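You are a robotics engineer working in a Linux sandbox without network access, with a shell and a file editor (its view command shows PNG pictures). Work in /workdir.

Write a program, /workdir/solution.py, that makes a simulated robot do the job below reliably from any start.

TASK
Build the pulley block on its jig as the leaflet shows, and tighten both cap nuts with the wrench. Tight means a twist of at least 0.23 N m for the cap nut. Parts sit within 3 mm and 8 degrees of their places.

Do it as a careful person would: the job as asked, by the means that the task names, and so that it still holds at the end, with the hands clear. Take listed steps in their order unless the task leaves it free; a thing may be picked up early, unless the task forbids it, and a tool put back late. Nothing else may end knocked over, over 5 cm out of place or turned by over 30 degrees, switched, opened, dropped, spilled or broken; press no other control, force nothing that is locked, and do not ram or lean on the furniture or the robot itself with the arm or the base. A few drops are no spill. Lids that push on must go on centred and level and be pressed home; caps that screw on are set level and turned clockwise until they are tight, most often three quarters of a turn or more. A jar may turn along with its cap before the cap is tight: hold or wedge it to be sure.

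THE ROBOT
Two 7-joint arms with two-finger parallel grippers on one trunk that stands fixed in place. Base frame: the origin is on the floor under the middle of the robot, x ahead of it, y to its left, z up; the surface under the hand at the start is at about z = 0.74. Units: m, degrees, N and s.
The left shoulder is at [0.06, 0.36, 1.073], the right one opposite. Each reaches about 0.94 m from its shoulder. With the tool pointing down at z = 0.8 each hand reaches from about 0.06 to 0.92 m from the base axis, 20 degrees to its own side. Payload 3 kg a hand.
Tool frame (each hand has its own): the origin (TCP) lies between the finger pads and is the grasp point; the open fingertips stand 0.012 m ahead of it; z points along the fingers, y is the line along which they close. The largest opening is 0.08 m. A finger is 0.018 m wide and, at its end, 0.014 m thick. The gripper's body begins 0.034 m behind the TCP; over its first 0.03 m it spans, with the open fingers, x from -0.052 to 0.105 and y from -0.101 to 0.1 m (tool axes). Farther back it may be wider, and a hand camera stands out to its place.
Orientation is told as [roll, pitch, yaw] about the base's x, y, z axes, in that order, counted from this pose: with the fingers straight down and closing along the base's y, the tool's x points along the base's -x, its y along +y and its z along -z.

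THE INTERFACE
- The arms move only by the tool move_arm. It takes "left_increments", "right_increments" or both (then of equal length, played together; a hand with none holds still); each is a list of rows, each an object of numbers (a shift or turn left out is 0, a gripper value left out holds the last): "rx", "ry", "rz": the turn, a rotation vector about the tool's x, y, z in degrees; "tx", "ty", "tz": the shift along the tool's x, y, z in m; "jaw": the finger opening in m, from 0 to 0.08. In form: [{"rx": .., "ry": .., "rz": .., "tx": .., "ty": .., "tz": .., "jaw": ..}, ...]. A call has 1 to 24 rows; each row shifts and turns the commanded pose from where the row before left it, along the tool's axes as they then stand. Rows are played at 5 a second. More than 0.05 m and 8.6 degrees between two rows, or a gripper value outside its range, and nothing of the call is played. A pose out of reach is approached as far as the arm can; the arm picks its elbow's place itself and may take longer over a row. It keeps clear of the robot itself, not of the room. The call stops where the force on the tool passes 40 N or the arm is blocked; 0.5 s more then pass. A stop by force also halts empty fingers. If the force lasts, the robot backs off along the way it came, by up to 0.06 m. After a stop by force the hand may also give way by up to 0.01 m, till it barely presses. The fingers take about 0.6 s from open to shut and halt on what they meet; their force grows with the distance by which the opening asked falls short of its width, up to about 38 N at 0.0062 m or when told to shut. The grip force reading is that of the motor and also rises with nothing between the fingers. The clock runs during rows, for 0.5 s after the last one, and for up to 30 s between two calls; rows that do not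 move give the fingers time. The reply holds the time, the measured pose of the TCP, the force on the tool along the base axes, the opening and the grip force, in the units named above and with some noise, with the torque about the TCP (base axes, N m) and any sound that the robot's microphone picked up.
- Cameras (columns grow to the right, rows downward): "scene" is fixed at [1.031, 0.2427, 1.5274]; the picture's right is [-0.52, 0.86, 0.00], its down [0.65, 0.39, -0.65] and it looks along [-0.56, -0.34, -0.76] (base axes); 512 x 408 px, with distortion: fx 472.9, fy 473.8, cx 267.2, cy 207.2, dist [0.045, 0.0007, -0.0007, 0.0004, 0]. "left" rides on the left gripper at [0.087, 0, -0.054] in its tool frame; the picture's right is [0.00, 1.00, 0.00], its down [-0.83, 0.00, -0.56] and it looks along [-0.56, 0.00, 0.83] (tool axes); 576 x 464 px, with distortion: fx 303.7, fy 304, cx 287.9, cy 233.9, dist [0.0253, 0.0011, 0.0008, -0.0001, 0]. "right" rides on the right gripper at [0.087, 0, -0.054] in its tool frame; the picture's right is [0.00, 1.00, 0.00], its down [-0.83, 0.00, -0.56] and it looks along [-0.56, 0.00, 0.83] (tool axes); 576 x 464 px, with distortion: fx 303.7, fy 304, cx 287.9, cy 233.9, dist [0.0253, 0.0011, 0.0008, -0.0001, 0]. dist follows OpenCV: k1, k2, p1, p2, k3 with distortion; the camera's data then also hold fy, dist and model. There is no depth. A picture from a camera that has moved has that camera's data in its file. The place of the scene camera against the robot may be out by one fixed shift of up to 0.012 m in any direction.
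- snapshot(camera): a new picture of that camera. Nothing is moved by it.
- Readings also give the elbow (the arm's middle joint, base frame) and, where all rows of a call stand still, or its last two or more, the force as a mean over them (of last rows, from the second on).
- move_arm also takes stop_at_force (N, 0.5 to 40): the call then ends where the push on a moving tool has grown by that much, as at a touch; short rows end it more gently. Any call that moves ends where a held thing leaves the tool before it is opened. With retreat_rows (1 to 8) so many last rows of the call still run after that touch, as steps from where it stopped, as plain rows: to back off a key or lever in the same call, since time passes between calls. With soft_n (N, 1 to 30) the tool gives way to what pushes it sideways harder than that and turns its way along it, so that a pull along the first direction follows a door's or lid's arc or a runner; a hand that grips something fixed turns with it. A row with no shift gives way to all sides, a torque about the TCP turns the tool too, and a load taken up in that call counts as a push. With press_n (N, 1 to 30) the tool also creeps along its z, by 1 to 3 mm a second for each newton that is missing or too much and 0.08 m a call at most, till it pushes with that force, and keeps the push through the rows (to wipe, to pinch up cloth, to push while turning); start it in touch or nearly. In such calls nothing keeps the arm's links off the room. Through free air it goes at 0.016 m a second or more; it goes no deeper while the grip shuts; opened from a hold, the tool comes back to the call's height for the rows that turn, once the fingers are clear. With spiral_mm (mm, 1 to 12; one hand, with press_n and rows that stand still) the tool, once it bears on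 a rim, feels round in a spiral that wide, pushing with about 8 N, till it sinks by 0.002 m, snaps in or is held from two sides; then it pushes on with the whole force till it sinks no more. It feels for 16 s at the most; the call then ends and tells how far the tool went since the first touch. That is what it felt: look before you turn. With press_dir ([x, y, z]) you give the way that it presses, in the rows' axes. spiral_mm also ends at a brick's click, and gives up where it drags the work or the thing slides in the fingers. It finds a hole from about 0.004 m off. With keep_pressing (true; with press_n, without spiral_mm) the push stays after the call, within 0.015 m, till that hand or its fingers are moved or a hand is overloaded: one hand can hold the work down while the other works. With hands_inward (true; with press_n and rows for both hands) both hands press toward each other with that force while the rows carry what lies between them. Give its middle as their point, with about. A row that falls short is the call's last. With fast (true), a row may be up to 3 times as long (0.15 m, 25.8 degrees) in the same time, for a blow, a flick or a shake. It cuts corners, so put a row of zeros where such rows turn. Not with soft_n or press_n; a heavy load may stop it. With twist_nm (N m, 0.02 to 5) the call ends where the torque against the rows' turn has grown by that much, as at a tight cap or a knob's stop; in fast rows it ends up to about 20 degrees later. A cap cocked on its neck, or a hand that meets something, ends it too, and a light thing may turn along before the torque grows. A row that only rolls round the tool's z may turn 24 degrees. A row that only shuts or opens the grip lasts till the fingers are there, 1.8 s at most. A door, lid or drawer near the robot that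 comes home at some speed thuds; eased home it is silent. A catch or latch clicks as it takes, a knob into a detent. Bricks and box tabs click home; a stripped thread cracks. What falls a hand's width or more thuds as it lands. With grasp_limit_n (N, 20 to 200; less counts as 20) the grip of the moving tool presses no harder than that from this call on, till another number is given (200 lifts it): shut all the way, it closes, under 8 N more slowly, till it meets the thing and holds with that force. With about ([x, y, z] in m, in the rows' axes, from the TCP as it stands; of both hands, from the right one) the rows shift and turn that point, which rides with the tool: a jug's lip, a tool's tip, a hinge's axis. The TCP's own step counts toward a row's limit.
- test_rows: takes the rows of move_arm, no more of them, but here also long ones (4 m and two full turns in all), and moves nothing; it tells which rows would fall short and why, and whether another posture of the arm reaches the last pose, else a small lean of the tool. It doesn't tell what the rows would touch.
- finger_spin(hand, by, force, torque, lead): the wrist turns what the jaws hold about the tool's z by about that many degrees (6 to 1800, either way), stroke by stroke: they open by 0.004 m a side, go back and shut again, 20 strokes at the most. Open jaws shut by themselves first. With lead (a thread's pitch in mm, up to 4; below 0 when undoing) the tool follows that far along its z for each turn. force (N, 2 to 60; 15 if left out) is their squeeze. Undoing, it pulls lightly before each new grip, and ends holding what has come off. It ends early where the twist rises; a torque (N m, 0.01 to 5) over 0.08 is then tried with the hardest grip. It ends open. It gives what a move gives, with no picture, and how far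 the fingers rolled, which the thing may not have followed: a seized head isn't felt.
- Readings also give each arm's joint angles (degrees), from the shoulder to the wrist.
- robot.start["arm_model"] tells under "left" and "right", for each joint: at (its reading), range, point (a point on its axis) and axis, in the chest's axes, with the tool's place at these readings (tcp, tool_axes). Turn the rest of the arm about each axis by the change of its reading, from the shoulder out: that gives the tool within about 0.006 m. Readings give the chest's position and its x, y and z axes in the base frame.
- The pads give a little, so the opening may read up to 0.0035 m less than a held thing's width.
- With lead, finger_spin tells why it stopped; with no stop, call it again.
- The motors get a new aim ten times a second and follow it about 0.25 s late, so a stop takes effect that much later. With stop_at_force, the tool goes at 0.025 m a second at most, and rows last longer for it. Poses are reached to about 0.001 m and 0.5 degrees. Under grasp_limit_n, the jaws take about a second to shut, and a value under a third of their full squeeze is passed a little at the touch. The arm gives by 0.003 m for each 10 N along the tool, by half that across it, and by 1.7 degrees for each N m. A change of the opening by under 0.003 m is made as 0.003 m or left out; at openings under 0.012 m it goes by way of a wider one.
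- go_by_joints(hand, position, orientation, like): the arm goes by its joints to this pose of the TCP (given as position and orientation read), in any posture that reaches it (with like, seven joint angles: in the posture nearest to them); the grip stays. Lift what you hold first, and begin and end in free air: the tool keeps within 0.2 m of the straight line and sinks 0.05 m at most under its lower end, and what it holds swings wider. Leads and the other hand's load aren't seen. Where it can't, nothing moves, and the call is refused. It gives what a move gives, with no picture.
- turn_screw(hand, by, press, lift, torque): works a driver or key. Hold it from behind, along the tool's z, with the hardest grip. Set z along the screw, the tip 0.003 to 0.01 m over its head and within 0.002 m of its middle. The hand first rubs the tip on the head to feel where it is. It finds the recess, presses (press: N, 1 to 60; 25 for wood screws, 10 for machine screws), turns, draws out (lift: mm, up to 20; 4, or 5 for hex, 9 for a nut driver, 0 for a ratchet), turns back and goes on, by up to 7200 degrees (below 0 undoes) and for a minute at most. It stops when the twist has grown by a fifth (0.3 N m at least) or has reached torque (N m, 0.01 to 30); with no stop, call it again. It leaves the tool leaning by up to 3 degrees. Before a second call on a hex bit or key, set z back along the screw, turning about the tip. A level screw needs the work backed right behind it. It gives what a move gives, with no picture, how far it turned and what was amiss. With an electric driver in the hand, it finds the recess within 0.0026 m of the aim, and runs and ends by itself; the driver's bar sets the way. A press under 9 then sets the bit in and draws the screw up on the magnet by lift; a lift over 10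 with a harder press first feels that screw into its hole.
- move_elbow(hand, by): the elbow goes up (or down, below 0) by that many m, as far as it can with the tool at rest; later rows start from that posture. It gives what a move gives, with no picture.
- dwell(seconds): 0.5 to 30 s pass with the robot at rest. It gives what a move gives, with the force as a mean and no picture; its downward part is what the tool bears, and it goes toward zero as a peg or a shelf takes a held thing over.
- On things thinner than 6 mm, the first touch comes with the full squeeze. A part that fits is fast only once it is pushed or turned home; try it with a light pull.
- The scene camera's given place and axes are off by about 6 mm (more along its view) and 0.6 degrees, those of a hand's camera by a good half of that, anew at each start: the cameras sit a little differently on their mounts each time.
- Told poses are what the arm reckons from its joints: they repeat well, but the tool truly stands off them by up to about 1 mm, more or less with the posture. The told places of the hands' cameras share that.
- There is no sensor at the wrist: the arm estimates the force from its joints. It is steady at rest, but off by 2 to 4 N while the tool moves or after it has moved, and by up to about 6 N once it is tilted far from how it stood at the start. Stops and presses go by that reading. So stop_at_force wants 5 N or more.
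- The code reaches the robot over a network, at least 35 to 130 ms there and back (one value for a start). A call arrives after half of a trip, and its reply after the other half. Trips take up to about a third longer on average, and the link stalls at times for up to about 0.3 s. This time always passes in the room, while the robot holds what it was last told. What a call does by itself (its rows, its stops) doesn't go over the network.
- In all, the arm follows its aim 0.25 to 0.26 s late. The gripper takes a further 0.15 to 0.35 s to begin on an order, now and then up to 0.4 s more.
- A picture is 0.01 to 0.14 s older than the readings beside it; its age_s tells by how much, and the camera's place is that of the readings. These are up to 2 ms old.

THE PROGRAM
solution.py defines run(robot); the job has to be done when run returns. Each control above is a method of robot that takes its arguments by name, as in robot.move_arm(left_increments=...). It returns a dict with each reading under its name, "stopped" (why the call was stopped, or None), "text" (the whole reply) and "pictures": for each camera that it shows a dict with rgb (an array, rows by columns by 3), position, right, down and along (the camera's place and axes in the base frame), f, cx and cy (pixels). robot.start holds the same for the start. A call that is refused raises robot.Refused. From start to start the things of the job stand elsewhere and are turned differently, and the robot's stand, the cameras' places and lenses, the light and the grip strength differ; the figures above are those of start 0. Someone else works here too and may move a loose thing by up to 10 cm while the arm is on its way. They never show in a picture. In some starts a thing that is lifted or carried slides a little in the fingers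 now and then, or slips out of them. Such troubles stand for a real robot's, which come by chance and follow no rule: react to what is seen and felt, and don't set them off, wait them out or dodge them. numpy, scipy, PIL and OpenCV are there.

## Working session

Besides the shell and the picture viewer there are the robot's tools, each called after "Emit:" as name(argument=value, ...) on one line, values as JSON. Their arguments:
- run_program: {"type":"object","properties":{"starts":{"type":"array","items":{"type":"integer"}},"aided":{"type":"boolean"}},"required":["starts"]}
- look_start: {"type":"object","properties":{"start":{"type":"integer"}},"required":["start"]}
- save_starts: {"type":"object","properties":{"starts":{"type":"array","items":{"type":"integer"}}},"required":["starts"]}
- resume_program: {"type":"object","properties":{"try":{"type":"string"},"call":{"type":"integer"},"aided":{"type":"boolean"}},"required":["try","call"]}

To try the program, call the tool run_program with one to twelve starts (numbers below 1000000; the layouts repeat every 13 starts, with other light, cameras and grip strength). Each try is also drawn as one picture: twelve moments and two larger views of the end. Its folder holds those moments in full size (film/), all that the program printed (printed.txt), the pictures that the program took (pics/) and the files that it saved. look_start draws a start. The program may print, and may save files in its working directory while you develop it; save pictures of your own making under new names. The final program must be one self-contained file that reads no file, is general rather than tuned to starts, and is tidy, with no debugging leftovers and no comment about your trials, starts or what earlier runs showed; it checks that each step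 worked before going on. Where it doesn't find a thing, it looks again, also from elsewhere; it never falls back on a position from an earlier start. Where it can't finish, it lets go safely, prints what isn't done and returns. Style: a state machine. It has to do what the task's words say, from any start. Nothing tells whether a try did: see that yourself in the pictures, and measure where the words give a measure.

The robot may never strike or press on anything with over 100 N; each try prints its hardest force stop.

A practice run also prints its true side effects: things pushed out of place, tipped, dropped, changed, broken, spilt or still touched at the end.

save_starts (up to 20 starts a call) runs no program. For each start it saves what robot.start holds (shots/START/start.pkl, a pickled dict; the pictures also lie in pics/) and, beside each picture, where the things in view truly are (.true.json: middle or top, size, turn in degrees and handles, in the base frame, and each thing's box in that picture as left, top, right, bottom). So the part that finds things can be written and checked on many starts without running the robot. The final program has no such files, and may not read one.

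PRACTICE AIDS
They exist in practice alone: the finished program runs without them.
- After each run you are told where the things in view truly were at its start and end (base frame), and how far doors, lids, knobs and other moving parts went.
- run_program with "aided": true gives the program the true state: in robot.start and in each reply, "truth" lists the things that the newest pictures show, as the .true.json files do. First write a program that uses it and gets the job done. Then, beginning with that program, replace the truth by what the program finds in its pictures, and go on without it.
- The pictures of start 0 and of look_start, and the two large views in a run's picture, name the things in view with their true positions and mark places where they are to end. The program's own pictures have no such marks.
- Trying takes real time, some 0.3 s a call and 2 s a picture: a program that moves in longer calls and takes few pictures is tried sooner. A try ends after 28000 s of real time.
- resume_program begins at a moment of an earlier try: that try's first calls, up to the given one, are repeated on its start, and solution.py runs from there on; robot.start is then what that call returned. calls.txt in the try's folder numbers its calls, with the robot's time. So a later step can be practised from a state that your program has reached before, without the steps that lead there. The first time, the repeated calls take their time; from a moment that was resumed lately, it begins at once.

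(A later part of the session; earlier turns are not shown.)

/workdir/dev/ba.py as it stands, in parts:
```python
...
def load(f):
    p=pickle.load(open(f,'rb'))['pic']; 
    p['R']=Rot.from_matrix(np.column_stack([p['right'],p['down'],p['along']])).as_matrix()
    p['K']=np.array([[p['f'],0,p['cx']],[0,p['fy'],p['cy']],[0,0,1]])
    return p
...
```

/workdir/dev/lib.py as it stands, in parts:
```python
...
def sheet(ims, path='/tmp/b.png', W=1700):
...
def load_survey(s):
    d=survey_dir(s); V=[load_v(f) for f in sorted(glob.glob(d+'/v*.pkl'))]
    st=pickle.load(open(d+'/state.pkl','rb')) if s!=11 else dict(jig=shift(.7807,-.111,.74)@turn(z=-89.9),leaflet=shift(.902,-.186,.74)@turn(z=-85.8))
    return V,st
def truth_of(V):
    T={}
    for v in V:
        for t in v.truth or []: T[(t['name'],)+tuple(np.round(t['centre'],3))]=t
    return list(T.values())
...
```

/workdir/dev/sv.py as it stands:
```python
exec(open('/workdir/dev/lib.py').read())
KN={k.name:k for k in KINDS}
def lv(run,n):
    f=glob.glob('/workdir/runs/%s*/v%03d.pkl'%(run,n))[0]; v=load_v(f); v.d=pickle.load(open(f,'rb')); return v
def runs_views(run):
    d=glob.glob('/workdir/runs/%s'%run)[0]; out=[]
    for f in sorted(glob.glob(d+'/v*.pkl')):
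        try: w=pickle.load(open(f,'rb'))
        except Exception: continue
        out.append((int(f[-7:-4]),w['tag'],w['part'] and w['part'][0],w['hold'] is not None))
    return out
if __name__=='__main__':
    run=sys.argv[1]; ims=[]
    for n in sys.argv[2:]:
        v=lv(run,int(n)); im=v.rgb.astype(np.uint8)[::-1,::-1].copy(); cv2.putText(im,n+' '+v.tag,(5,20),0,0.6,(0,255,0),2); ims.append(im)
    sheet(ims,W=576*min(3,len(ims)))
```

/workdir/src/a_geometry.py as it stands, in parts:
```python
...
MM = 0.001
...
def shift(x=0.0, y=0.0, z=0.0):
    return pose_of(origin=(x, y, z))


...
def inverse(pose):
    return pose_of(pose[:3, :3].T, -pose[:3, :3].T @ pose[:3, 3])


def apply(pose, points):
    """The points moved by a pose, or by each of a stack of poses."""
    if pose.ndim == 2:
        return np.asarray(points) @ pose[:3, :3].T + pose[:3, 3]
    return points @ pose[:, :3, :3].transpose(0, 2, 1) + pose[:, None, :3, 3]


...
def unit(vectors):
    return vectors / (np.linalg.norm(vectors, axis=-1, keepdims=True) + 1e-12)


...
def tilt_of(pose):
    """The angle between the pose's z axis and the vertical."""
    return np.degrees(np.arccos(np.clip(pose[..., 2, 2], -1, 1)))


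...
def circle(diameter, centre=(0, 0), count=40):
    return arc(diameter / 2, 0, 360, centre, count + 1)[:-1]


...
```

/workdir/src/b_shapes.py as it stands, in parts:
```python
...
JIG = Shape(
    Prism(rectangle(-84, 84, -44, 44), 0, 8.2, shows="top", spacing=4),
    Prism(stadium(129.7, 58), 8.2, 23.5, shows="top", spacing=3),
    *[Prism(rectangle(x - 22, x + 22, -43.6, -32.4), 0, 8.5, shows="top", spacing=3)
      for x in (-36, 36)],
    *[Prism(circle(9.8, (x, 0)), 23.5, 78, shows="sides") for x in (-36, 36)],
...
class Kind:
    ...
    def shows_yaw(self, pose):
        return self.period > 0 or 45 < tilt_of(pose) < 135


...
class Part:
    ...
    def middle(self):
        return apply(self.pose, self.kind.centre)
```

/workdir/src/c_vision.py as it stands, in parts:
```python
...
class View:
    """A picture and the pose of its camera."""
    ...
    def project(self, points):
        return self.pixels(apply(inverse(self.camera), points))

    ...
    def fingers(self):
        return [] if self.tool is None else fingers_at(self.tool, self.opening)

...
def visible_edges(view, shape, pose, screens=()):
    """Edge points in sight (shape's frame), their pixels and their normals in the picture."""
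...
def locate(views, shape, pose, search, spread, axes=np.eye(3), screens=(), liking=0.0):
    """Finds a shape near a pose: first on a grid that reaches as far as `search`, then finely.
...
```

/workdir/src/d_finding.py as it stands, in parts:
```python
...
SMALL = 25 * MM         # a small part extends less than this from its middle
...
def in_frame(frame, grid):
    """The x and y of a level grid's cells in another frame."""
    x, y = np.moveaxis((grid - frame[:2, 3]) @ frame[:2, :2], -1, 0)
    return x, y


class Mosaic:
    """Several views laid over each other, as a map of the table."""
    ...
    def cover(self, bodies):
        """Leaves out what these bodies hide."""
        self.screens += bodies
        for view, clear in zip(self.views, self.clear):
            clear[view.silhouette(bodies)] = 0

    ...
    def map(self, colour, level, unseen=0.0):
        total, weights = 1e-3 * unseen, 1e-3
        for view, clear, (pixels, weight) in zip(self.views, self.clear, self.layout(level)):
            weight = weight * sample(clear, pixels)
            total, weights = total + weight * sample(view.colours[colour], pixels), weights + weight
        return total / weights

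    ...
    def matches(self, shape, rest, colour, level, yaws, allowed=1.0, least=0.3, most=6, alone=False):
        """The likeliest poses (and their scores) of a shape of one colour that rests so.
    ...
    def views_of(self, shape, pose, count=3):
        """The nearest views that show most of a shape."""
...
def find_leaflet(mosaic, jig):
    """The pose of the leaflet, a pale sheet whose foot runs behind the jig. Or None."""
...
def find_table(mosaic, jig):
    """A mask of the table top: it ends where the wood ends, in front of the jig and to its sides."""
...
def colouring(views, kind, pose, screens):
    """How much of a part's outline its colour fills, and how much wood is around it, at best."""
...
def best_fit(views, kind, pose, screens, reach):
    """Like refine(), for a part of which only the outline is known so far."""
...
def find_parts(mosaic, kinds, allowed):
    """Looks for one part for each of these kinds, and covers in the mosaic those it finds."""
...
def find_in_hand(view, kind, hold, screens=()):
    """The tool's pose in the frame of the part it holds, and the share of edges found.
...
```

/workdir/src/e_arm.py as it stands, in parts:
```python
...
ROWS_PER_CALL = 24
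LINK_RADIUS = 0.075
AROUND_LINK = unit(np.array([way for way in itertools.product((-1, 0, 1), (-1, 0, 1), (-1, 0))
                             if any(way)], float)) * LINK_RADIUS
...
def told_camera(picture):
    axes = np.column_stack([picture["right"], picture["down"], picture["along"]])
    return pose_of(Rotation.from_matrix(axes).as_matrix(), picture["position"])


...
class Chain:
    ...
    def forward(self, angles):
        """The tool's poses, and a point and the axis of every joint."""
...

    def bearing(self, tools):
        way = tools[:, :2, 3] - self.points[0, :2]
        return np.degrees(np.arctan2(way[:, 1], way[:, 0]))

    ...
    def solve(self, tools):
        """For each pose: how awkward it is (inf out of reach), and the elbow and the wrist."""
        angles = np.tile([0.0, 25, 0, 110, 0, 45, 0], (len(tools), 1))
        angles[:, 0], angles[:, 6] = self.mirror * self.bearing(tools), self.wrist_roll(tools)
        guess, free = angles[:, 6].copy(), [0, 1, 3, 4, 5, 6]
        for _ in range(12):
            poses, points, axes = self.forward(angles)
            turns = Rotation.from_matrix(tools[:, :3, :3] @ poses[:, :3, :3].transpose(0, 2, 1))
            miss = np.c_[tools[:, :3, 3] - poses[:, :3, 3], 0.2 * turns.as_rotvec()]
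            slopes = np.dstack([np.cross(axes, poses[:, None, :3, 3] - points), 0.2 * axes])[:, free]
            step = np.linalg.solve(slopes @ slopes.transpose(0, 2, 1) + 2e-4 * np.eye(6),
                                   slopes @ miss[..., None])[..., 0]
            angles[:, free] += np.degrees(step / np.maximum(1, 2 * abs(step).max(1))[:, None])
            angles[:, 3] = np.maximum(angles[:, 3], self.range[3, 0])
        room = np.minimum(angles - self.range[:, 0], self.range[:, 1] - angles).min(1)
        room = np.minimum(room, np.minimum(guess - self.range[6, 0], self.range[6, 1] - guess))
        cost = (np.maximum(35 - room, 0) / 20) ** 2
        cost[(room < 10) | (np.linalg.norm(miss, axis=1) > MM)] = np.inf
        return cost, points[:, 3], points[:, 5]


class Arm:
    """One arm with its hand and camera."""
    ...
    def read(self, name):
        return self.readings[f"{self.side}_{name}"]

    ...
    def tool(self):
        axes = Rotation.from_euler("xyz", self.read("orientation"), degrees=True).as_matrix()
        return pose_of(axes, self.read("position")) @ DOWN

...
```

View /tmp/b.png

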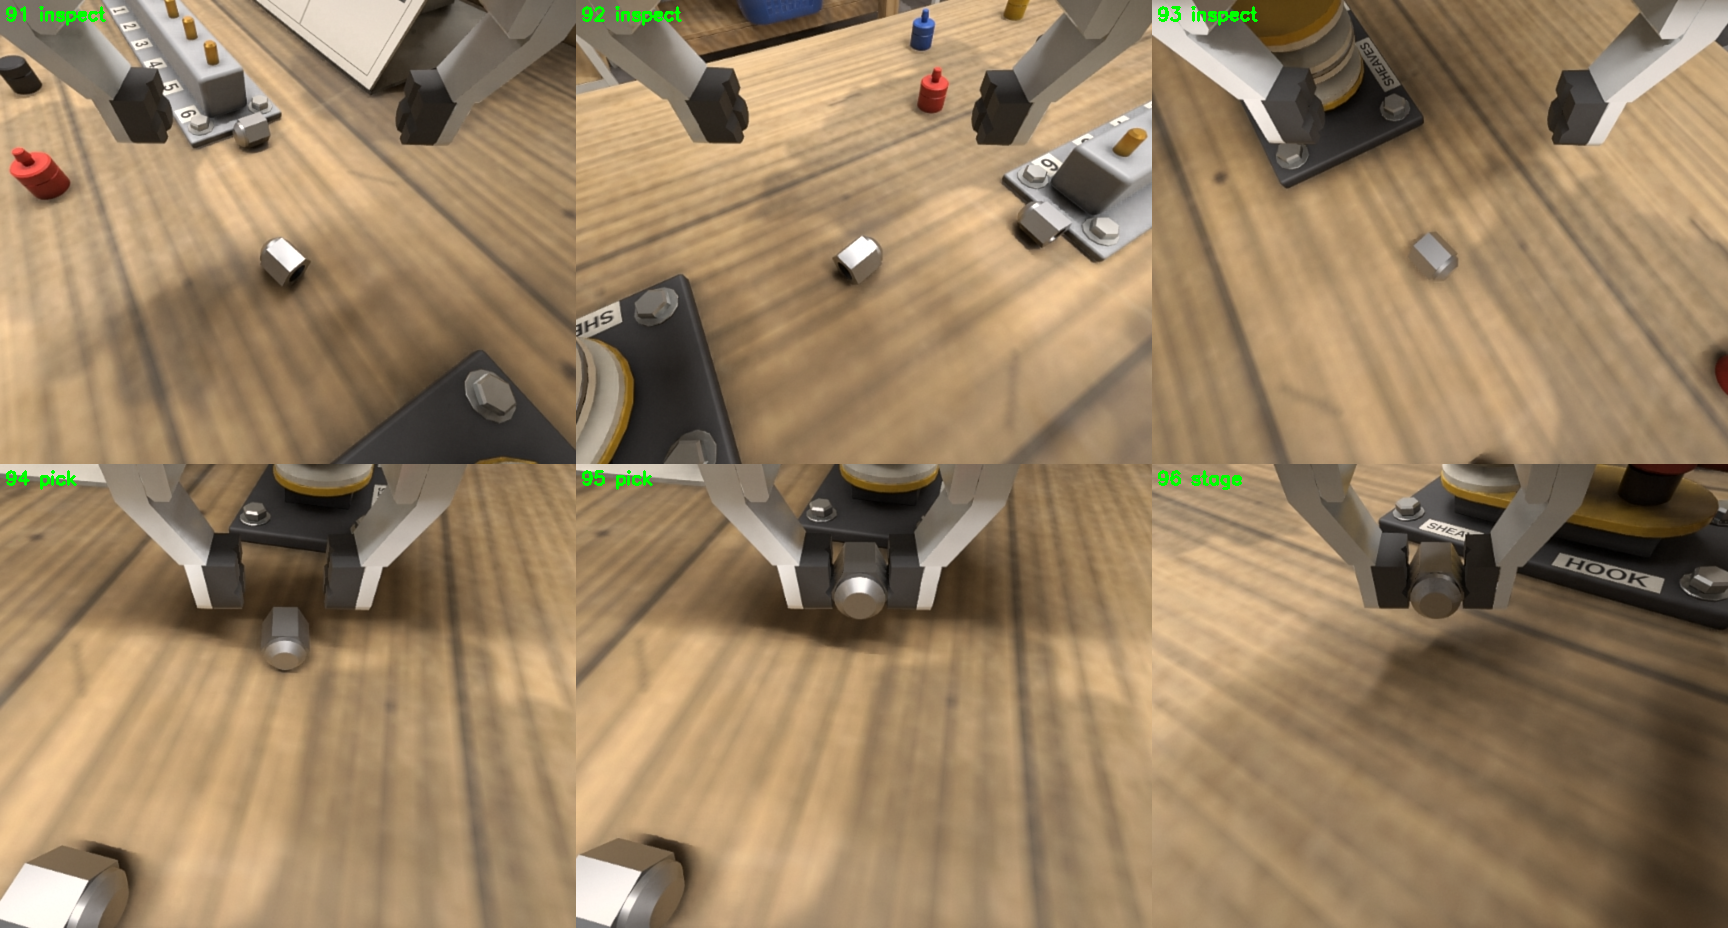

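```bash
cd /workdir; cat > /tmp/a.py <<'E'
exec(open('/workdir/dev/sv.py').read().split("if __name__")[0])
def cands(mosaic, kind, allowed, count):
    found = []
    for rest in kind.rests:
        rest = shift(*-Part(kind, rest).middle[:2]) @ rest
        yaws = np.arange(0, 360 if kind.period == 360 else 180, min(np.degrees(6 * MM / kind.reach), 30)) if kind.shows_yaw(rest) else [0]
        for seed, score in mosaic.matches(kind.shape, rest, kind.colour, kind.level, yaws, allowed, least=.15, most=count + (3 if kind.reach < SMALL else 1), alone=True):
            views = mosaic.views_of(kind.shape, seed)
            pose, share = best_fit(views, kind, seed, mosaic.screens, 9 * MM)
            fill, wood = colouring(views, kind, pose, mosaic.screens)
            found.append((share,score,fill,wood,Part(kind,pose)))
    return sorted(found,key=lambda e:-(e[0]+e[1]/2+e[3]))
def show(V,kind,at,bodies):
    near=np.linalg.norm(Mosaic.GRID-at[:2],axis=-1)<.045; T=[t for t in truth_of(V) if kind.name.split()[-1] in t['name']]
    return ' | '.join('%.2f s%.2f f%.2f w%.2f d%.0f t%.0f'%(a,b,c,d,min([np.linalg.norm(p.middle[:2]-t['centre'][:2]) for t in T]+[9])*1e3,tilt_of(p.pose)) for a,b,c,d,p in cands(Mosaic(V,bodies),kind,near,1)[:3])
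if __name__=='__main__':
  for run in sys.argv[1:]:
    L=runs_views(run); i=0
    while i<len(L):
        n,tag,k,held=L[i]
        if tag!='inspect': i+=1; continue
        g=[m for m,t,kk,_ in L[i:i+3] if t=='inspect' and kk==k]; i+=len(g)
        if k not in ('collar','cap nut','sleeve'): continue
        V=[lv(run,m) for m in g]; d=V[0].d
        bodies=[(JIG,d['jig'])]+[(KN[n_].shape,p) for n_,p in d['mounted']+d['loose'] if not np.allclose(p,d['part'][1])]
        print(run[4:],n,len(g),k[-3:],show(V,KN[k],Part(KN[k],d['part'][1]).middle,bodies),flush=True)
E
cp /tmp/a.py dev/insp.py; (python /tmp/a.py 021_start3 021_start7 > /tmp/o1 &  python /tmp/a.py 021_start2 021_start12 > /tmp/o2; wait); cat /tmp/o1 /tmp/o2
```

```text
start3 17 3 eve 0.60 s0.65 f0.88 w1.00 d1 t0 | 0.18 s0.47 f0.58 w0.99 d8 t90
start3 53 3 lar 0.70 s0.63 f0.63 w1.00 d1 t0 | 0.26 s0.54 f0.58 w0.90 d3 t90
start3 73 3 lar 0.69 s0.87 f0.75 w1.00 d1 t0 | 0.29 s0.67 f0.61 w0.78 d6 t90
start3 91 3 nut 0.58 s0.56 f0.52 w1.00 d1 t90 | 0.27 s0.68 f0.60 w0.99 d4 t0
start3 97 3 nut 0.59 s0.56 f0.52 w1.00 d2 t90 | 0.31 s0.69 f0.57 w0.98 d5 t0
start3 108 2 nut 0.65 s0.33 f0.48 w0.56 d2 t90 | 0.33 s0.35 f0.46 w0.68 d5 t0 | 0.40 s0.21 f0.82 w0.64 d35 t90
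start3 125 2 nut 0.70 s0.29 f0.68 w0.47 d2 t90 | 0.35 s0.36 f0.76 w0.71 d26 t90 | 0.32 s0.40 f0.71 w0.67 d30 t0
start3 135 1 nut 0.62 s0.45 f0.50 w0.56 d2 t90 | 0.48 s0.50 f0.84 w0.53 d37 t90 | 0.45 s0.41 f0.70 w0.56 d34 t90
start3 151 2 nut 0.70 s0.29 f0.66 w0.47 d2 t90 | 0.36 s0.37 f0.81 w0.75 d25 t90 | 0.37 s0.40 f0.70 w0.68 d30 t0
start3 176 2 nut 0.70 s0.26 f0.66 w0.63 d2 t90 | 0.49 s0.36 f0.74 w0.60 d28 t90 | 0.38 s0.46 f0.81 w0.64 d31 t0
start7 17 3 eve 0.63 s0.62 f0.92 w1.00 d1 t0 | 0.18 s0.54 f0.77 w0.96 d3 t90 | 0.34 s0.19 f0.85 w0.94 d3 t0
start7 53 3 lar 0.53 s0.53 f0.64 w1.00 d1 t0 | 0.23 s0.55 f0.58 w0.89 d2 t90
start7 64 3 lar 0.65 s0.92 f0.74 w1.00 d1 t0 | 0.25 s0.65 f0.66 w0.81 d5 t90
start2 17 3 eve 0.71 s0.61 f0.92 w1.00 d1 t0 | 0.30 s0.53 f0.56 w0.94 d9 t90 | 0.38 s0.20 f0.86 w0.98 d3 t0
start2 61 3 lar 0.72 s0.62 f0.73 w1.00 d0 t0 | 0.24 s0.51 f0.66 w0.94 d2 t90
start2 79 3 lar 0.73 s0.94 f0.72 w1.00 d1 t0 | 0.30 s0.59 f0.62 w0.79 d5 t90
start2 97 3 nut 0.44 s0.62 f0.67 w1.00 d1 t90 | 0.25 s0.74 f0.60 w0.97 d5 t0
start2 108 3 nut 0.38 s0.62 f0.64 w1.00 d0 t90 | 0.20 s0.75 f0.66 w0.97 d1 t0
start12 17 3 eve 0.57 s0.71 f0.92 w1.00 d0 t0 | 0.17 s0.52 f0.59 w0.96 d7 t90
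start12 71 3 lar 0.60 s0.89 f0.80 w1.00 d0 t0 | 0.25 s0.71 f0.66 w0.79 d5 t90
start12 89 3 lar 0.64 s0.43 f0.72 w1.00 d1 t0 | 0.28 s0.40 f0.56 w0.79 d6 t90
start12 107 3 nut 0.46 s0.63 f0.60 w1.00 d0 t90 | 0.30 s0.76 f0.72 w1.00 d3 t0
start12 118 3 nut 0.49 s0.63 f0.59 w1.00 d1 t90 | 0.27 s0.77 f0.61 w0.97 d4 t0
```

```bash
cd /workdir; cat > dev/surv2.py <<'E'
exec(open('/workdir/dev/insp.py').read().split("if __name__==")[0].replace('''split("if __name__")''','''split("if __na"+"me__")'''))
import os
def surveys():
    for s in (0,1,2,3,4,5,6,7,8,9,10,12):
        V,st=load_survey(s); yield '13/%d'%s,[v for v in V if v.tag=='survey'],st['jig'],truth_of(V)
    for run in ('014_start11','021_start4','021_start6','021_start8','021_start3','021_start7'):
        L=[n for n,t,_,_ in runs_views(run) if t=='survey'][:8]; V=[lv(run,n) for n in L]
        if len(V)==8: yield run[1:3]+'/'+run[9:],V,V[0].d['jig'],truth_of(V)
if __name__=='__main__':
  for i,(name,S,jig,T) in enumerate(surveys()):
    if i%2!=int(sys.argv[1]): continue
    m=Mosaic(S,[(JIG,jig)]); lf=find_leaflet(m,jig); top=find_table(m,jig); ok=top&(in_frame(lf,m.GRID)[1]<0)
    big=find_parts(m,[plate,wrench,hook,sheave,sheave,disc],ok); o=[]
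    bulky = np.uint8(m.map("wood", 8 * MM, unseen=1.0) < 0.5)
    ok = ok & (cv2.dilate(cv2.erode(bulky, np.ones((17, 17))), np.ones((21, 21))) == 0)
    for kind,c in ((sleeve,1),(collar,2),(nut,2)):
        C=cands(m,kind,ok,c); TT=[t for t in T if kind.name.split()[-1] in t['name']]; seen=[]; tr=[]; fa=[]
        for a,b,f,w,p in C:
            if any(np.linalg.norm(p.middle-q.middle)<.015 for q in seen): continue
            seen.append(p); d=min([np.linalg.norm(p.middle[:2]-t['centre'][:2]) for t in TT]+[9])
            if d<.008: tr.append('%.0f/%.0f/%.0f/%.0f'%(a*100,b*100,f*100,w*100)); m.cover([p.body])
            elif f>.3 and a+w/2>.6: fa.append('%.0f/%.0f/%.0f/%.0f'%(a*100,b*100,f*100,w*100))
        o.append('%s %s x %s'%(kind.name[-3:],' '.join(tr),' '.join(fa[:2])))
    print(name,len(big),' | '.join(o),flush=True)
E
(OMP_NUM_THREADS=1 python dev/surv2.py 0 > /tmp/o1 2>&1 &  OMP_NUM_THREADS=1 python dev/surv2.py 1 > /tmp/o2 2>&1; wait); cat /tmp/o1 /tmp/o2
```

```text
13/0 6 eve 75/54/91/100 x 60/59/78/100 43/72/93/100 | lar 71/65/75/100 74/55/59/100 x 47/71/81/88 34/60/49/100 | nut 60/76/68/100 58/61/72/99 x 46/65/79/57 48/63/72/46
13/2 6 eve 67/52/82/100 x 43/70/90/99 29/57/49/92 | lar 71/88/72/100 70/74/71/100 x 47/52/70/95 38/64/83/97 | nut 46/71/73/100 39/67/62/100 x 
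13/4 6 eve 70/57/90/100 x 34/82/89/100 41/53/57/100 | lar 78/75/67/100 72/77/72/100 x 39/57/85/100 37/33/45/100 | nut 69/55/59/100 52/59/72/97 x 51/53/74/76 30/36/86/76
13/6 6 eve 73/59/74/100 x 45/72/94/100 47/60/78/98 | lar 73/64/60/100 73/58/62/100 x 50/64/89/89 38/49/41/96 | nut 61/60/64/100 61/55/49/100 x 51/49/79/73 23/55/49/78
13/8 6 eve 69/57/91/100 x 62/60/75/99 45/72/92/100 | lar 71/64/68/100 76/47/67/100 x 48/71/79/90 32/58/42/100 | nut 55/66/72/100 61/57/51/98 x 48/63/64/58 48/59/79/60
13/10 6 eve 71/59/87/100 x 48/67/83/91 41/55/42/92 | lar 80/45/68/100 66/68/71/100 x 44/61/90/90 39/41/35/99 | nut 57/67/59/99 60/54/48/100 x 
21/4 6 eve 71/59/89/100 x 34/82/89/100 41/51/58/100 | lar 78/76/68/100 73/76/73/100 x 39/57/85/98 39/31/44/100 | nut 69/56/61/100 54/60/75/92 x 53/53/75/76 42/45/47/47
21/7 6 eve 77/55/88/100 x 47/61/84/100 40/71/82/100 | lar 70/82/72/100 66/73/65/100 x 46/64/87/89 36/39/47/98 | nut 49/60/59/100 32/76/54/99 x 44/47/65/74 38/45/93/51
13/1 6 eve 75/55/87/94 x 44/72/91/100 44/56/85/100 | lar 69/76/71/100 72/53/55/99 x 46/70/82/90 37/47/42/99 | nut 56/65/64/99 41/66/61/100 x 53/48/74/40 50/52/72/39
13/3 6 eve 77/56/90/100 x 46/71/94/100 40/58/52/94 | lar 73/74/57/100 70/68/64/100 x 49/63/88/90 38/51/43/98 | nut 67/54/48/100 x 56/47/72/57 47/46/71/56
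13/5 6 eve 68/57/88/100 x 60/58/77/100 46/72/93/100 | lar 81/53/67/100 73/45/54/100 x 46/70/80/89 39/44/45/98 | nut 63/58/55/100 58/59/53/100 x 55/67/61/41 53/51/65/51
13/7 6 eve 77/55/89/100 x 45/71/90/99 47/60/82/100 | lar 69/82/72/100 67/73/69/100 x 47/65/88/88 36/48/43/95 | nut 48/60/58/100 32/77/54/100 x 44/47/80/78 36/46/79/64
13/9 6 eve 68/53/77/100 x 43/72/90/100 43/56/86/100 | lar 83/74/61/100 75/83/67/100 x 48/69/81/91 41/46/43/98 | nut 63/60/54/100 56/56/51/100 x 56/51/62/38 46/46/89/42
13/12 6 eve 67/62/90/100 x 46/72/86/100 47/57/71/98 | lar 77/68/70/100 85/73/60/90 x 45/67/83/94 39/51/49/96 | nut 51/66/60/100 38/62/35/100 x 45/71/98/50 39/62/99/54
21/3 6 eve 78/56/89/100 x 44/72/92/100 44/57/68/98 | lar 73/74/59/100 68/68/63/100 x 48/62/86/90 40/51/38/95 | nut 66/55/48/100 x 52/47/85/62 47/46/71/55
```

```bash
cd /workdir; grep -n -B4 -A5 "40 N" runs/021_start12/log.txt | cut -c1-330 | head -30; grep -h "feel short" -B2 runs/021_start{2,3,7,12}/log.txt | grep -A2 "!" | cut -c1-150 | grep -v "^--" | grep -v "leant\|hardest" | head -50
```

```text
25-   feel short -0.1 (527.0 129.2 15.5 y-135.4 t179.9) [0.  0.4 2.8]
26-   hand v30 [-0.12  0.    0.05] mid [-0.39  0.02  0.32] sh 0.75 w 53.4 true[-1, 0, 0] y179.0 t0
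27-MOUNT sheave call 90 t201 v31
28-   hand v31 [-0.1  -0.    0.06] mid [ 0.03 -0.01 -0.02] sh 0.72 w 53.4 true[0, 0, 0] y89.0 t0
29:      ! 96 move_arm {'stop_at_force': 6.5} stopped in row 24 (right hand): the force on the tool passed its limit at 40 N (the readings are from after the stop); the commanded pose is now the measured one
30-   feel short -0.88 (625.9 19.5 45.2 y135.0 t179.5) [0.4 0.8 1.3]
31-   hand v32 [ 0.01 -0.13  0.07] mid [-0.11  0.    0.07] sh 0.68 w 53.4 true[0, 0, 0] y89.0 t0
32-CHECK sheave call 99 t224 v33
33-   stud v34 [ 0.51 -0.15  0.45  0.23  0.06  0.  ] sh 0.71 true[0, 0, 0] y89.0 t0
34-INSPECT disc call 103 t235 v35
      ! 70 move_arm {'stop_at_force': 6.5} stopped in row 19 (left hand): the force on the tool changed by as much as was asked; the commanded pose no
   feel short 19.19 (678.5 -28.6 71.7 y-150.7 t156.8) [-1.7 -0.5 -2.2]
      ! 71 move_arm {'press_n': 8, 'spiral_mm': 3, 'press_dir': [np.float64(-0.39394190959095116), np.float64(0.001604192979701713), np.float64(0.9191
   feel short 0.19 (678.2 -28.8 52.7 y-150.9 t157.2) [-0.4  0.7 -0.2]
      ! 135 move_arm {'stop_at_force': 6.5} stopped in row 14 (left hand): the force on the tool changed by as much as was asked; the commanded pose n
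   feel short 15.43 (676.8 -30.0 69.1 y-14.6 t179.7) [ 1.6  0.9 -1.1]
      ! 136 move_arm {'press_n': 8, 'spiral_mm': 3, 'press_dir': [np.float64(-0.0052359638314195805), np.float64(0.0017453044413689102), np.float64(0.
      ! 137 move_arm {'stop_at_force': 6.5} stopped in row 3 (left hand): the force on the tool changed by as much as was asked; the commanded pose no
   feel short 14.13 (678.5 -31.0 67.8 y-16.0 t179.4) [-0.7  0.8 -0.2]
      ! 149 move_arm {'stop_at_force': 6.5} stopped in row 7 (left hand): the force on the tool changed by as much as was asked; the commanded pose no
   feel short 7.0 (620.6 61.1 17.1 y-135.7 t159.7) [1.3 0.7 0.7]
   feel short -0.23 (851.9 -52.5 15.3 y-164.8 t157.1) [ 0.3 -0.6  3.3]
      ! 207 move_arm {'stop_at_force': 6.5} stopped in row 17 (right hand): the force on the tool changed by as much as was asked; the commanded pose 
   feel short 5.83 (672.9 -31.4 65.0 y-164.8 t157.2) [0.9 0.1 1.2]
      ! 208 move_arm {'press_n': 8, 'spiral_mm': 3, 'press_dir': [np.float64(0.3875155864521029), np.float64(0.0016089539079438206), np.float64(0.9218
   feel short -0.47 (673.9 -29.9 58.7 y-164.5 t157.1) [-2.  -0.2  2.1]
      ! 246 move_arm {'stop_at_force': 6.5} stopped in row 15 (left hand): the force on the tool changed by as much as was asked; the commanded pose n
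   feel short 21.68 (603.7 -30.1 68.2 y-149.9 t179.1) [ 2.3  2.1 -2. ]
      ! 247 move_arm {'press_n': 8, 'spiral_mm': 3, 'press_dir': [np.float64(0.013962180339145274), np.float64(0.006980579792697703), np.float64(0.999
   feel short -0.22 (604.6 -29.6 46.3 y-149.6 t179.2) [-0.2  0.7 -3.1]
      ! 318 move_arm {'stop_at_force': 6.5} stopped in row 6 (left hand): the force on the tool changed by as much as was asked; the commanded pose no
   feel short 27.96 (602.8 -31.6 92.0 y-134.9 t179.7) [ 0.6  1.3 -1.6]
      ! 319 move_arm {'press_n': 8, 'spiral_mm': 3, 'press_dir': [np.float64(-0.00523596383141958), np.float64(-0.0017453044413689104), np.float64(0.9
   feel short 0.16 (603.7 -31.0 64.2 y-134.9 t179.5) [-0.6  1.2  1. ]
      ! 545 move_arm {'stop_at_force': 6.5} stopped in row 8 (right hand): the force on the tool changed by as much as was asked; the commanded pose n
   feel short 2.38 (405.6 -90.4 17.3 y-0.3 t178.4) [-1.1  0.1  0.1]
      ! 129 move_arm {'stop_at_force': 6.5} stopped in row 9 (left hand): the force on the tool changed by as much as was asked; the commanded pose no
   feel short -0.47 (415.9 144.9 13.6 y89.7 t172.7) [-0.8  0.1 -0.5]
      ! 216 move_arm {'stop_at_force': 6.5} stopped in row 2 (left hand): the force on the tool changed by as much as was asked; the commanded pose no
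   feel short 48.01 (549.4 19.0 93.6 y-0.1 t176.0) [-0.6 -0.7  1.2]
      ! 217 move_arm {'press_n': 8, 'spiral_mm': 3, 'press_dir': [np.float64(-0.0697564737441253), np.float64(-0.006964254298752634), np.float64(0.997
   feel short 0.11 (554.8 19.5 45.7 y-0.1 t176.4) [ 0.1 -0.6 -0.6]
   feel short 2.89 (753.1 25.1 15.9 y12.6 t179.8) [ 2.2  0.  -0.3]
      ! 386 move_arm {'stop_at_force': 6.5} stopped in row 6 (right hand): the force on the tool changed by as much as was asked; the commanded pose n
   feel short 0.6 (632.6 12.8 87.7 y-44.7 t127.3) [-1.2 -0.3  0.2]
   feel short 0.4 (862.2 -35.0 29.7 y15.2 t150.1) [-0.4 -0.3 -0.9]
      ! 220 move_arm {'stop_at_force': 6.5} stopped in row 5 (right hand): the force on the tool changed by as much as was asked; the commanded pose n
   feel short 45.23 (600.0 -77.7 91.7 y150.1 t179.3) [-0.9 -1.7 -0.7]
      ! 221 move_arm {'press_n': 8, 'spiral_mm': 3, 'press_dir': [np.float64(0.010471784116245794), np.float64(-0.00698087751102989), np.float64(0.999
   feel short 0.03 (603.0 -79.2 46.5 y150.0 t179.6) [ 0.   0.4 -0.6]
      ! 254 move_arm {'stop_at_force': 6.5} stopped in row 17 (right hand): the force on the tool changed by as much as was asked; the commanded pose 
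   feel short 13.0 (604.0 -79.7 61.3 y-179.4 t179.1) [-0.5 -0.9 -3. ]
      ! 255 move_arm {'press_n': 8, 'spiral_mm': 3, 'press_dir': [np.float64(-0.006981260297961552), np.float64(0.013961840090659256), np.float64(0.99
   feel short -0.0 (604.6 -79.6 48.3 y-179.4 t179.2) [-1.4  0.  -1.3]
      ! 96 move_arm {'stop_at_force': 6.5} stopped in row 24 (right hand): the force on the tool passed its limit at 40 N (the readings are from after
   feel short -0.88 (625.9 19.5 45.2 y135.0 t179.5) [0.4 0.8 1.3]
      ! 247 move_arm {'stop_at_force': 6.5} stopped in row 6 (left hand): the force on the tool changed by as much as was asked; the commanded pose no
   feel short 46.43 (557.6 20.6 92.7 y30.4 t179.1) [-1.6  0.8 -2.3]
      ! 248 move_arm {'press_n': 8, 'spiral_mm': 3, 'press_dir': [np.float64(0.015707317311820675), np.float64(-0.0017451130490691207), np.float64(0.9
   feel short -0.37 (554.2 19.9 45.9 y30.8 t179.2) [ 0.4  1.  -2.3]
```

```bash
cd /workdir; grep -v "hardest press of base, trunk or arm so far: [0-9]* N$" runs/021_start2/log.txt | sed 's/np.float64//g; s/; the commanded pose.*//; s/{.press_n.*}//' | cut -c1-210 | sed -n '1,78p'
```

```text
PREPARE  call 0 t0 v0
   cal [ 1.67  0.59  4.81 -0.33  0.3   0.13] (640.0 -29.9 0.0 y-180.0 t0.0) 0.81
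   cal [-2.1  -3.34  3.7  -0.43  0.05  0.08] (640.0 -30.4 0.0 y179.9 t0.0) 0.75
SURVEY  call 25 t59 v9
   loose [('late', 340, 135), ('ench', 384, -90), ('hook', 294, 20), ('eave', 697, 101), ('eave', 854, -52), ('disc', 477, 41), ('eeve', 884, 157), ('llar', 662, 180), ('llar', 802, 72), (' nut', 541, 169), (' 
   cpu 42.03
INSPECT sleeve call 41 t88 v17
   seen v19 [('(884.0 157.6 0.2 y0.0 t0.2)', 'true[0, -1, 0] y-106.0 t0')]
   plan ('left', '(882.2 158.1 29.8 y-15.0 t157.5)', (1.4), np.True_) 
PICK sleeve call 51 t115 v20
   refine v20 [ 0.31 -0.1  -0.04] [ 0.03  0.15 -0.  ] sh 0.64 true[0, 0, 0] y-106.0 t0
   feel short -0.3 (881.7 157.9 29.0 y-15.0 t157.3) [ 1.3  2.  -1.4]
   hand v21 [-0.01 -0.46 -0.05] mid [ 0.48 -0.12 -0.08] sh 0.6 w 17.5 true[0, 0, 0] y-106.0 t0
MOUNT sleeve call 61 t139 v22
   hand v22 [-0.25 -0.09 -0.43] mid [-0.32  0.09  0.29] sh 0.65 w 17.5 true[0, 0, 0] y119.0 t1
      ! 70 move_arm {'stop_at_force': 6.5} stopped in row 19 (left hand): the force on the tool changed by as much as was asked
   feel short 19.19 (678.5 -28.6 71.7 y-150.7 t156.8) [-1.7 -0.5 -2.2]
      ! 71 move_arm  the left tool went since the first touch: [0.0, 0.0002, -0.0001] | stopped in row 3 (left hand): it sank and bears again, or is held from two sides
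   feel short 0.19 (678.2 -28.8 52.7 y-150.9 t157.2) [-0.4  0.7 -0.2]
   hand v23 [ 0.04 -0.26  0.11] mid [ 0.4  -0.07 -0.36] sh 0.58 w 17.5 true[0, 0, 1] y118.0 t0
CHECK sleeve call 75 t175 v24
   stud v25 [ 0.04  0.2  -0.19 -0.08 -0.23 -0.  ] sh 0.71 true[0, 0, 0] y118.0 t0
INSPECT sheave call 80 t187 v26
   seen v28 [('(697.0 101.2 0.2 y0.0 t0.1)', 'true[0, 0, 0] y-105.0 t0')]
   plan ('left', '(697.0 101.2 16.2 y165.0 t180.0)', (0.1), np.True_) 
PICK sheave call 88 t220 v29
   refine v29 [-0.32 -0.26 -0.12] [ 0.   -0.04 -0.  ] sh 0.82 true[0, 0, 0] y-105.0 t0
   feel short -0.23 (697.4 101.1 15.5 y165.0 t179.8) [-1.1  1.2 -0.9]
   hand v30 [-0.03 -0.17  0.1 ] mid [-0.05 -0.02  0.13] sh 0.72 w 55.0 true[0, 0, 1] y-105.0 t0
MOUNT sheave call 100 t251 v31
   hand v31 [-0.02  0.05  0.01] mid [ 0.15 -0.02 -0.04] sh 0.66 w 55.0 true[0, 0, 0] y75.0 t0
   feel short 1.45 (676.4 -30.0 47.5 y-14.7 t179.5) [ 1.5  1.3 -1.6]
   hand v32 [-0.05 -0.34 -0.03] mid [ 0.   -0.   -0.03] sh 0.71 w 55.0 true[0, 0, 0] y75.0 t0
CHECK sheave call 107 t271 v33
   stud v34 [-0.93  0.    0.48  0.22 -0.06  0.  ] sh 0.68 true[0, 0, 0] y75.0 t0
INSPECT disc call 113 t285 v35
   seen v37 [('(477.2 42.0 0.6 y0.0 t1.2)', 'true[0, 0, -1] y-172.0 t0')]
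   plan ('left', '(477.2 42.0 12.6 y-0.0 t180.0)', (0.3), np.True_) 
PICK disc call 121 t306 v38
   refine v38 [ 2.19 -0.38  0.28] [-1.06  0.09 -0.01] sh 0.66 true[-2, 0, -1] y-172.0 t0
   feel short 0.44 (477.2 42.1 12.5 y0.1 t179.8) [ 1.9 -0.1 -0.5]
   hand v39 [-1.07  0.31  0.08] mid [-0.28 -0.04  0.89] sh 0.77 w 55.3 true[0, 0, 0] y-172.0 t0
MOUNT disc call 128 t322 v40
   hand v40 [-0.04  0.02 -0.01] mid [-0.06  0.    0.08] sh 0.72 w 55.3 true[1, 0, 0] y174.0 t0
      ! 135 move_arm {'stop_at_force': 6.5} stopped in row 14 (left hand): the force on the tool changed by as much as was asked
   feel short 15.43 (676.8 -30.0 69.1 y-14.6 t179.7) [ 1.6  0.9 -1.1]
      ! 136 move_arm  the left tool went since the first touch: [0.0015, -0.0011, -0.0011] | stopped in row 3 (left hand): it sank and bears again, or is held from two sides
      ! 137 move_arm {'stop_at_force': 6.5} stopped in row 3 (left hand): the force on the tool changed by as much as was asked
   feel short 14.13 (678.5 -31.0 67.8 y-16.0 t179.4) [-0.7  0.8 -0.2]
MOUNT disc call 138 t348 v41
   hand v41 [ -3.15 -19.86  -0.46] mid [-1.64 -0.11 -1.39] sh 0.85 w 54.2 true[0, 0, 0] y-179.0 t20
STAGE disc call 140 t350 v42
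   hand v42 [-0.24  0.04 -0.1 ] mid [-0.05 -0.03 -0.02] sh 0.73 w 54.2 true[0, 0, 0] y60.0 t0
      ! 149 move_arm {'stop_at_force': 6.5} stopped in row 7 (left hand): the force on the tool changed by as much as was asked
   feel short 7.0 (620.6 61.1 17.1 y-135.7 t159.7) [1.3 0.7 0.7]
INSPECT disc call 151 t376 v43
   seen v45 [('(619.7 60.7 0.6 y-0.0 t1.1)', 'true[0, -1, -1] y59.0 t0')]
   plan ('left', '(619.6 60.7 12.6 y60.0 t180.0)', (0.4), np.True_) 
PICK disc call 158 t393 v46
   refine v46 [ 0.08 -0.4  -0.55] [-0.22  1.14  0.  ] sh 0.76 true[0, 0, -1] y59.0 t0
   feel short 0.34 (619.4 60.3 12.4 y59.9 t180.0) [ 0.2  0.9 -0.9]
   hand v47 [ 0.61 -0.88 -0.04] mid [-0.2  -0.03  0.77] sh 0.83 w 55.9 true[0, 0, 1] y59.0 t0
MOUNT disc call 164 t407 v48
   hand v48 [ 0.13  0.14 -0.  ] mid [-0.14 -0.01  0.12] sh 0.72 w 55.9 true[1, 0, 1] y-16.0 t0
   feel short 0.4 (676.1 -30.6 54.1 y-14.6 t179.8) [-1.2  3.3 -0.1]
   hand v49 [-0.05  0.02 -0.05] mid [ 0.1   0.01 -0.06] sh 0.77 w 55.9 true[0, 0, 0] y-16.0 t0
CHECK disc call 174 t433 v50
   stud v51 [ 1.23 -0.3  -0.11 -0.07 -0.41 -0.  ] sh 0.7 true[0, 0, 0] y-16.0 t0
INSPECT sheave call 180 t448 v52
   seen v54 [('(854.1 -52.1 0.2 y0.0 t0.1)', 'true[0, 0, 0] y88.0 t0')]
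   plan ('right', '(852.3 -52.6 16.0 y-165.0 t157.5)', (1.6), np.True_) 
PICK sheave call 189 t479 v55
   refine v55 [ 0.59  0.01 -0.04] [ 0.08 -0.31 -0.  ] sh 0.78 true[-1, 0, 0] y88.0 t0
      ! 197 move_arm {'stop_at_force': 6.5} the right forearm leant on something, up to 4 N
   feel short -0.23 (851.9 -52.5 15.3 y-164.8 t157.1) [ 0.3 -0.6  3.3]
      ! 198 move_arm {} the right forearm leant on something, up to 10 N
      ! 199 move_arm {'stop_at_force': 15} the right forearm leant on something, up to 5 N
   hand v56 [ 0.03 -0.34 -0.  ] mid [-1.49 -0.11  0.67] sh 0.74 w 53.7 true[0, 0, 0] y88.0 t0
```

```bash
cd /workdir; cat > /tmp/a.py <<'E'
exec(open('/workdir/dev/sv.py').read().split("if __name__")[0])
np.set_printoptions(precision=1)
for run in ('021_start2','021_start3','021_start7','021_start12'):
    L=runs_views(run)
    for i,(n,tag,k,held) in enumerate(L):
        if tag!='mount' or L[i-1][1]=='mount': continue
        v=lv(run,n); kind=KN[k]; d=v.d; jig=d['jig']
        hold,_=find_in_hand(v,kind,d['hold']); held=v.tool@inverse(hold)
        sc=[(kind.shape,held)]+[(KN[a].shape,p) for a,p in d['mounted']]
        o=[]
        for sp in ([.7*MM,.7*MM,.7*MM,0,0,.2],[.7*MM,.7*MM,.7*MM,.3,.3,.3]):
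            p,sh=locate([v],JIG,jig,[0]*6,sp,screens=sc)
            at=apply(inverse(jig),held[:3,3]); at[2]=.07
            o.append('%s %.2f'%((apply(p,at)-apply(jig,at))*1e3,sh))
        print(run[4:],n,k,'lean%.0f'%(180-tilt_of(v.tool)),*o,len(visible_edges(v,JIG,jig,sc+v.fingers())[0]))
E
python /tmp/a.py
```

```text
start2 22 sleeve lean23 [-0.  -0.2  0.3] 0.71 [-0.  -0.1  0.4] 0.72 402
start2 31 sheave lean0 [ 0.9 -0.5  0.5] 0.52 [ 0.9 -0.2  0.6] 0.52 269
start2 40 disc lean0 [ 0.9 -0.5  0.8] 0.51 [ 0.9 -0.3  0.8] 0.52 342
start2 48 disc lean0 [ 1.  -0.6  0.5] 0.50 [ 1.  -0.4  0.6] 0.51 339
start2 57 sheave lean22 [ 0.  -0.1  0.3] 0.62 [0.1 0.  0.2] 0.64 214
start2 66 collar lean1 [ 0.4 -0.2 -0.2] 0.75 [ 0.5 -0.2 -0.3] 0.75 278
start2 75 hook lean1 [-0.2 -0.2 -0.8] 0.67 [-0.2  0.1 -0.7] 0.69 278
start2 84 collar lean0 [0.2 0.1 0.6] 0.69 [0.2 0.1 0.7] 0.70 277
start2 93 cheek plate lean0 [ 0.4 -0.2 -0.7] 0.36 [ 0.3 -0.3 -0.8] 0.36 218
start2 102 cap nut lean60 [ 0.4 -0.3  0.6] 0.53 [ 0.4 -0.1  0.5] 0.59 150
start2 113 cap nut lean46 [ 0.2  0.4 -0.5] 0.46 [ 0.2  0.4 -0.5] 0.46 149
start3 22 sleeve lean0 [ 0.7 -0.   0.1] 0.61 [ 0.8 -0.  -0.2] 0.61 363
start3 31 sheave lean1 [ 0.6 -0.   0.4] 0.61 [0.7 0.1 0.4] 0.61 303
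start3 40 disc lean6 [-0.   0.1  0.1] 0.74 [-0.  -0.   0.2] 0.74 313
start3 49 sheave lean0 [0.6 0.1 0.5] 0.68 [0.5 0.2 0.6] 0.68 266
start3 58 collar lean8 [ 0.1  0.  -0.1] 0.72 [0.2 0.2 0.2] 0.76 327
start3 69 hook lean1 [0.2 0.2 0.2] 0.70 [0.1 0.4 0.4] 0.74 307
start3 78 collar lean1 [-0.2  0.3  0.4] 0.73 [-0.1  0.2  0.5] 0.73 304
start3 87 cheek plate lean13 [-0.  -0.1  0.1] 0.42 [0.2 0.4 0.2] 0.45 198
start3 102 cap nut lean52 [0.  0.6 0.4] 0.39 [-0.   0.8  0.4] 0.40 195
start7 22 sleeve lean30 [ 0.1 -0.1  0.2] 0.63 [ 0.1 -0.1  0.3] 0.63 382
start7 31 sheave lean0 [ 0.1  0.  -0.3] 0.64 [ 0.1  0.2 -0.2] 0.64 322
start7 40 disc lean5 [ 0.  -0.3  0.2] 0.58 [ 0.1 -0.1  0.1] 0.59 280
start7 49 sheave lean0 [0.5 0.1 0.2] 0.54 [ 0.7  0.1 -0. ] 0.55 297
start7 69 collar lean1 [ 0.2 -0.1 -0.2] 0.79 [ 0.2 -0.1 -0.1] 0.79 307
start7 78 hook lean1 [ 0.1 -0.1 -0.1] 0.60 [ 0.1 -0.1 -0.1] 0.61 266
start12 22 sleeve lean0 [-0.1  0.  -0.5] 0.76 [-0.2  0.1 -0.4] 0.76 376
start12 31 sheave lean0 [-0.3  0.3 -0.3] 0.78 [-0.3  0.2 -0.3] 0.78 354
start12 40 disc lean0 [ 0.   0.1 -0.2] 0.74 [ 0.  -0.  -0.2] 0.74 335
start12 67 sheave lean1 [ 0.7 -0.1  0.1] 0.42 [0.8 0.  0.1] 0.42 266
start12 76 collar lean1 [-0.2  0.4 -0.4] 0.67 [-0.2  0.5 -0.3] 0.68 333
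start12 85 hook lean1 [ 0.2  0.  -0.3] 0.58 [ 0.2  0.2 -0.2] 0.59 277
start12 94 collar lean22 [ 0.  -0.1 -0. ] 0.64 [ 0.  -0.   0.1] 0.65 307
start12 103 cheek plate lean13 [ 0.2 -0.2 -0.1] 0.44 [ 0.4 -0.1  0.1] 0.44 200
start12 112 cap nut lean46 [ 0.5 -0.   0.2] 0.55 [ 0.6 -0.   0.1] 0.55 265
start12 123 cap nut lean45 [0.  0.3 0.1] 0.53 [-0.   0.3  0.2] 0.54 180
```

```bash
cd /workdir; python - <<'E'
s=open('/workdir/src/e_arm.py').read()
s=s.replace("LINK_RADIUS = 0.075\n","LINK_RADIUS = 0.07\n")
s=s.replace('''    def bearing(self, tools):''','''    def balls(self, angles):
        """The middles of balls that fill the upper arm, the elbow, the forearm and the wrist."""
        tools, points, axes = self.forward(angles)
        shoulder, _, upper, elbow, _, wrist, flange = points.transpose(1, 0, 2)
        bulge = unit(np.cross(flange - wrist, tools[:, :3, 2]))
        return np.stack([upper + share * (shoulder - upper) for share in (0.1, 0.35)]
                        + [elbow + side * axes[:, 3] for side in (-0.055, 0, 0.055)]
                        + [wrist - back * axes[:, 4] + side * bulge for back, side in
                           ((0.31, 0), (0.23, 0), (0.16, 0.03), (0.08, 0.07), (0, 0.07), (0, 0))], 1)

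    def bearing(self, tools):''')
s=s.replace('''"""For each pose: how awkward it is (inf out of reach), and the elbow and the wrist."""''','''"""For each pose: how awkward it is (inf out of reach), and the joints' angles."""''')
s=s.replace("        return cost, points[:, 3], points[:, 5]\n","        return cost, angles\n")
open('/workdir/src/e_arm.py','w').write(s)
E
cat > /tmp/a.py <<'E'
exec(open('/workdir/dev/lib.py').read())
ims=[]
def draw(v,rgb,chain,ang):
    B=chain.balls(np.array([ang]))[0]
    for b in B:
        z=apply(inverse(v.camera),b)[2]; p=v.project(b); cv2.circle(rgb,tuple(int(x) for x in p),int(v.focal[0]*0.06/z),(0,255,0),1)
for s in (8,7):
    rd=pickle.load(open('/workdir/shots/%d/start.pkl'%s,'rb')); p=rd['pictures']['scene']; v=View(p,told_camera(p)); im=v.rgb.astype(np.uint8)
    for side in ('left','right'):
        a=Arm(None,side,rd); draw(v,im,a.chain,rd[side+'_joint angles'])
    ims.append(im)
rd=pickle.load(open('/workdir/shots/3/start.pkl','rb')); p=rd['pictures']['scene']; v=View(p,told_camera(p)); im=cv2.imread('/workdir/runs/022_start3/scene.png')[:,:,::-1].copy()
draw(v,im,Arm(None,'right',rd).chain,[26.5,76,7.3,40.4,-8.1,64.1,-160.8]); ims.append(im); sheet(ims,W=1536)
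E
python /tmp/a.py
```

```text
(no output)
```

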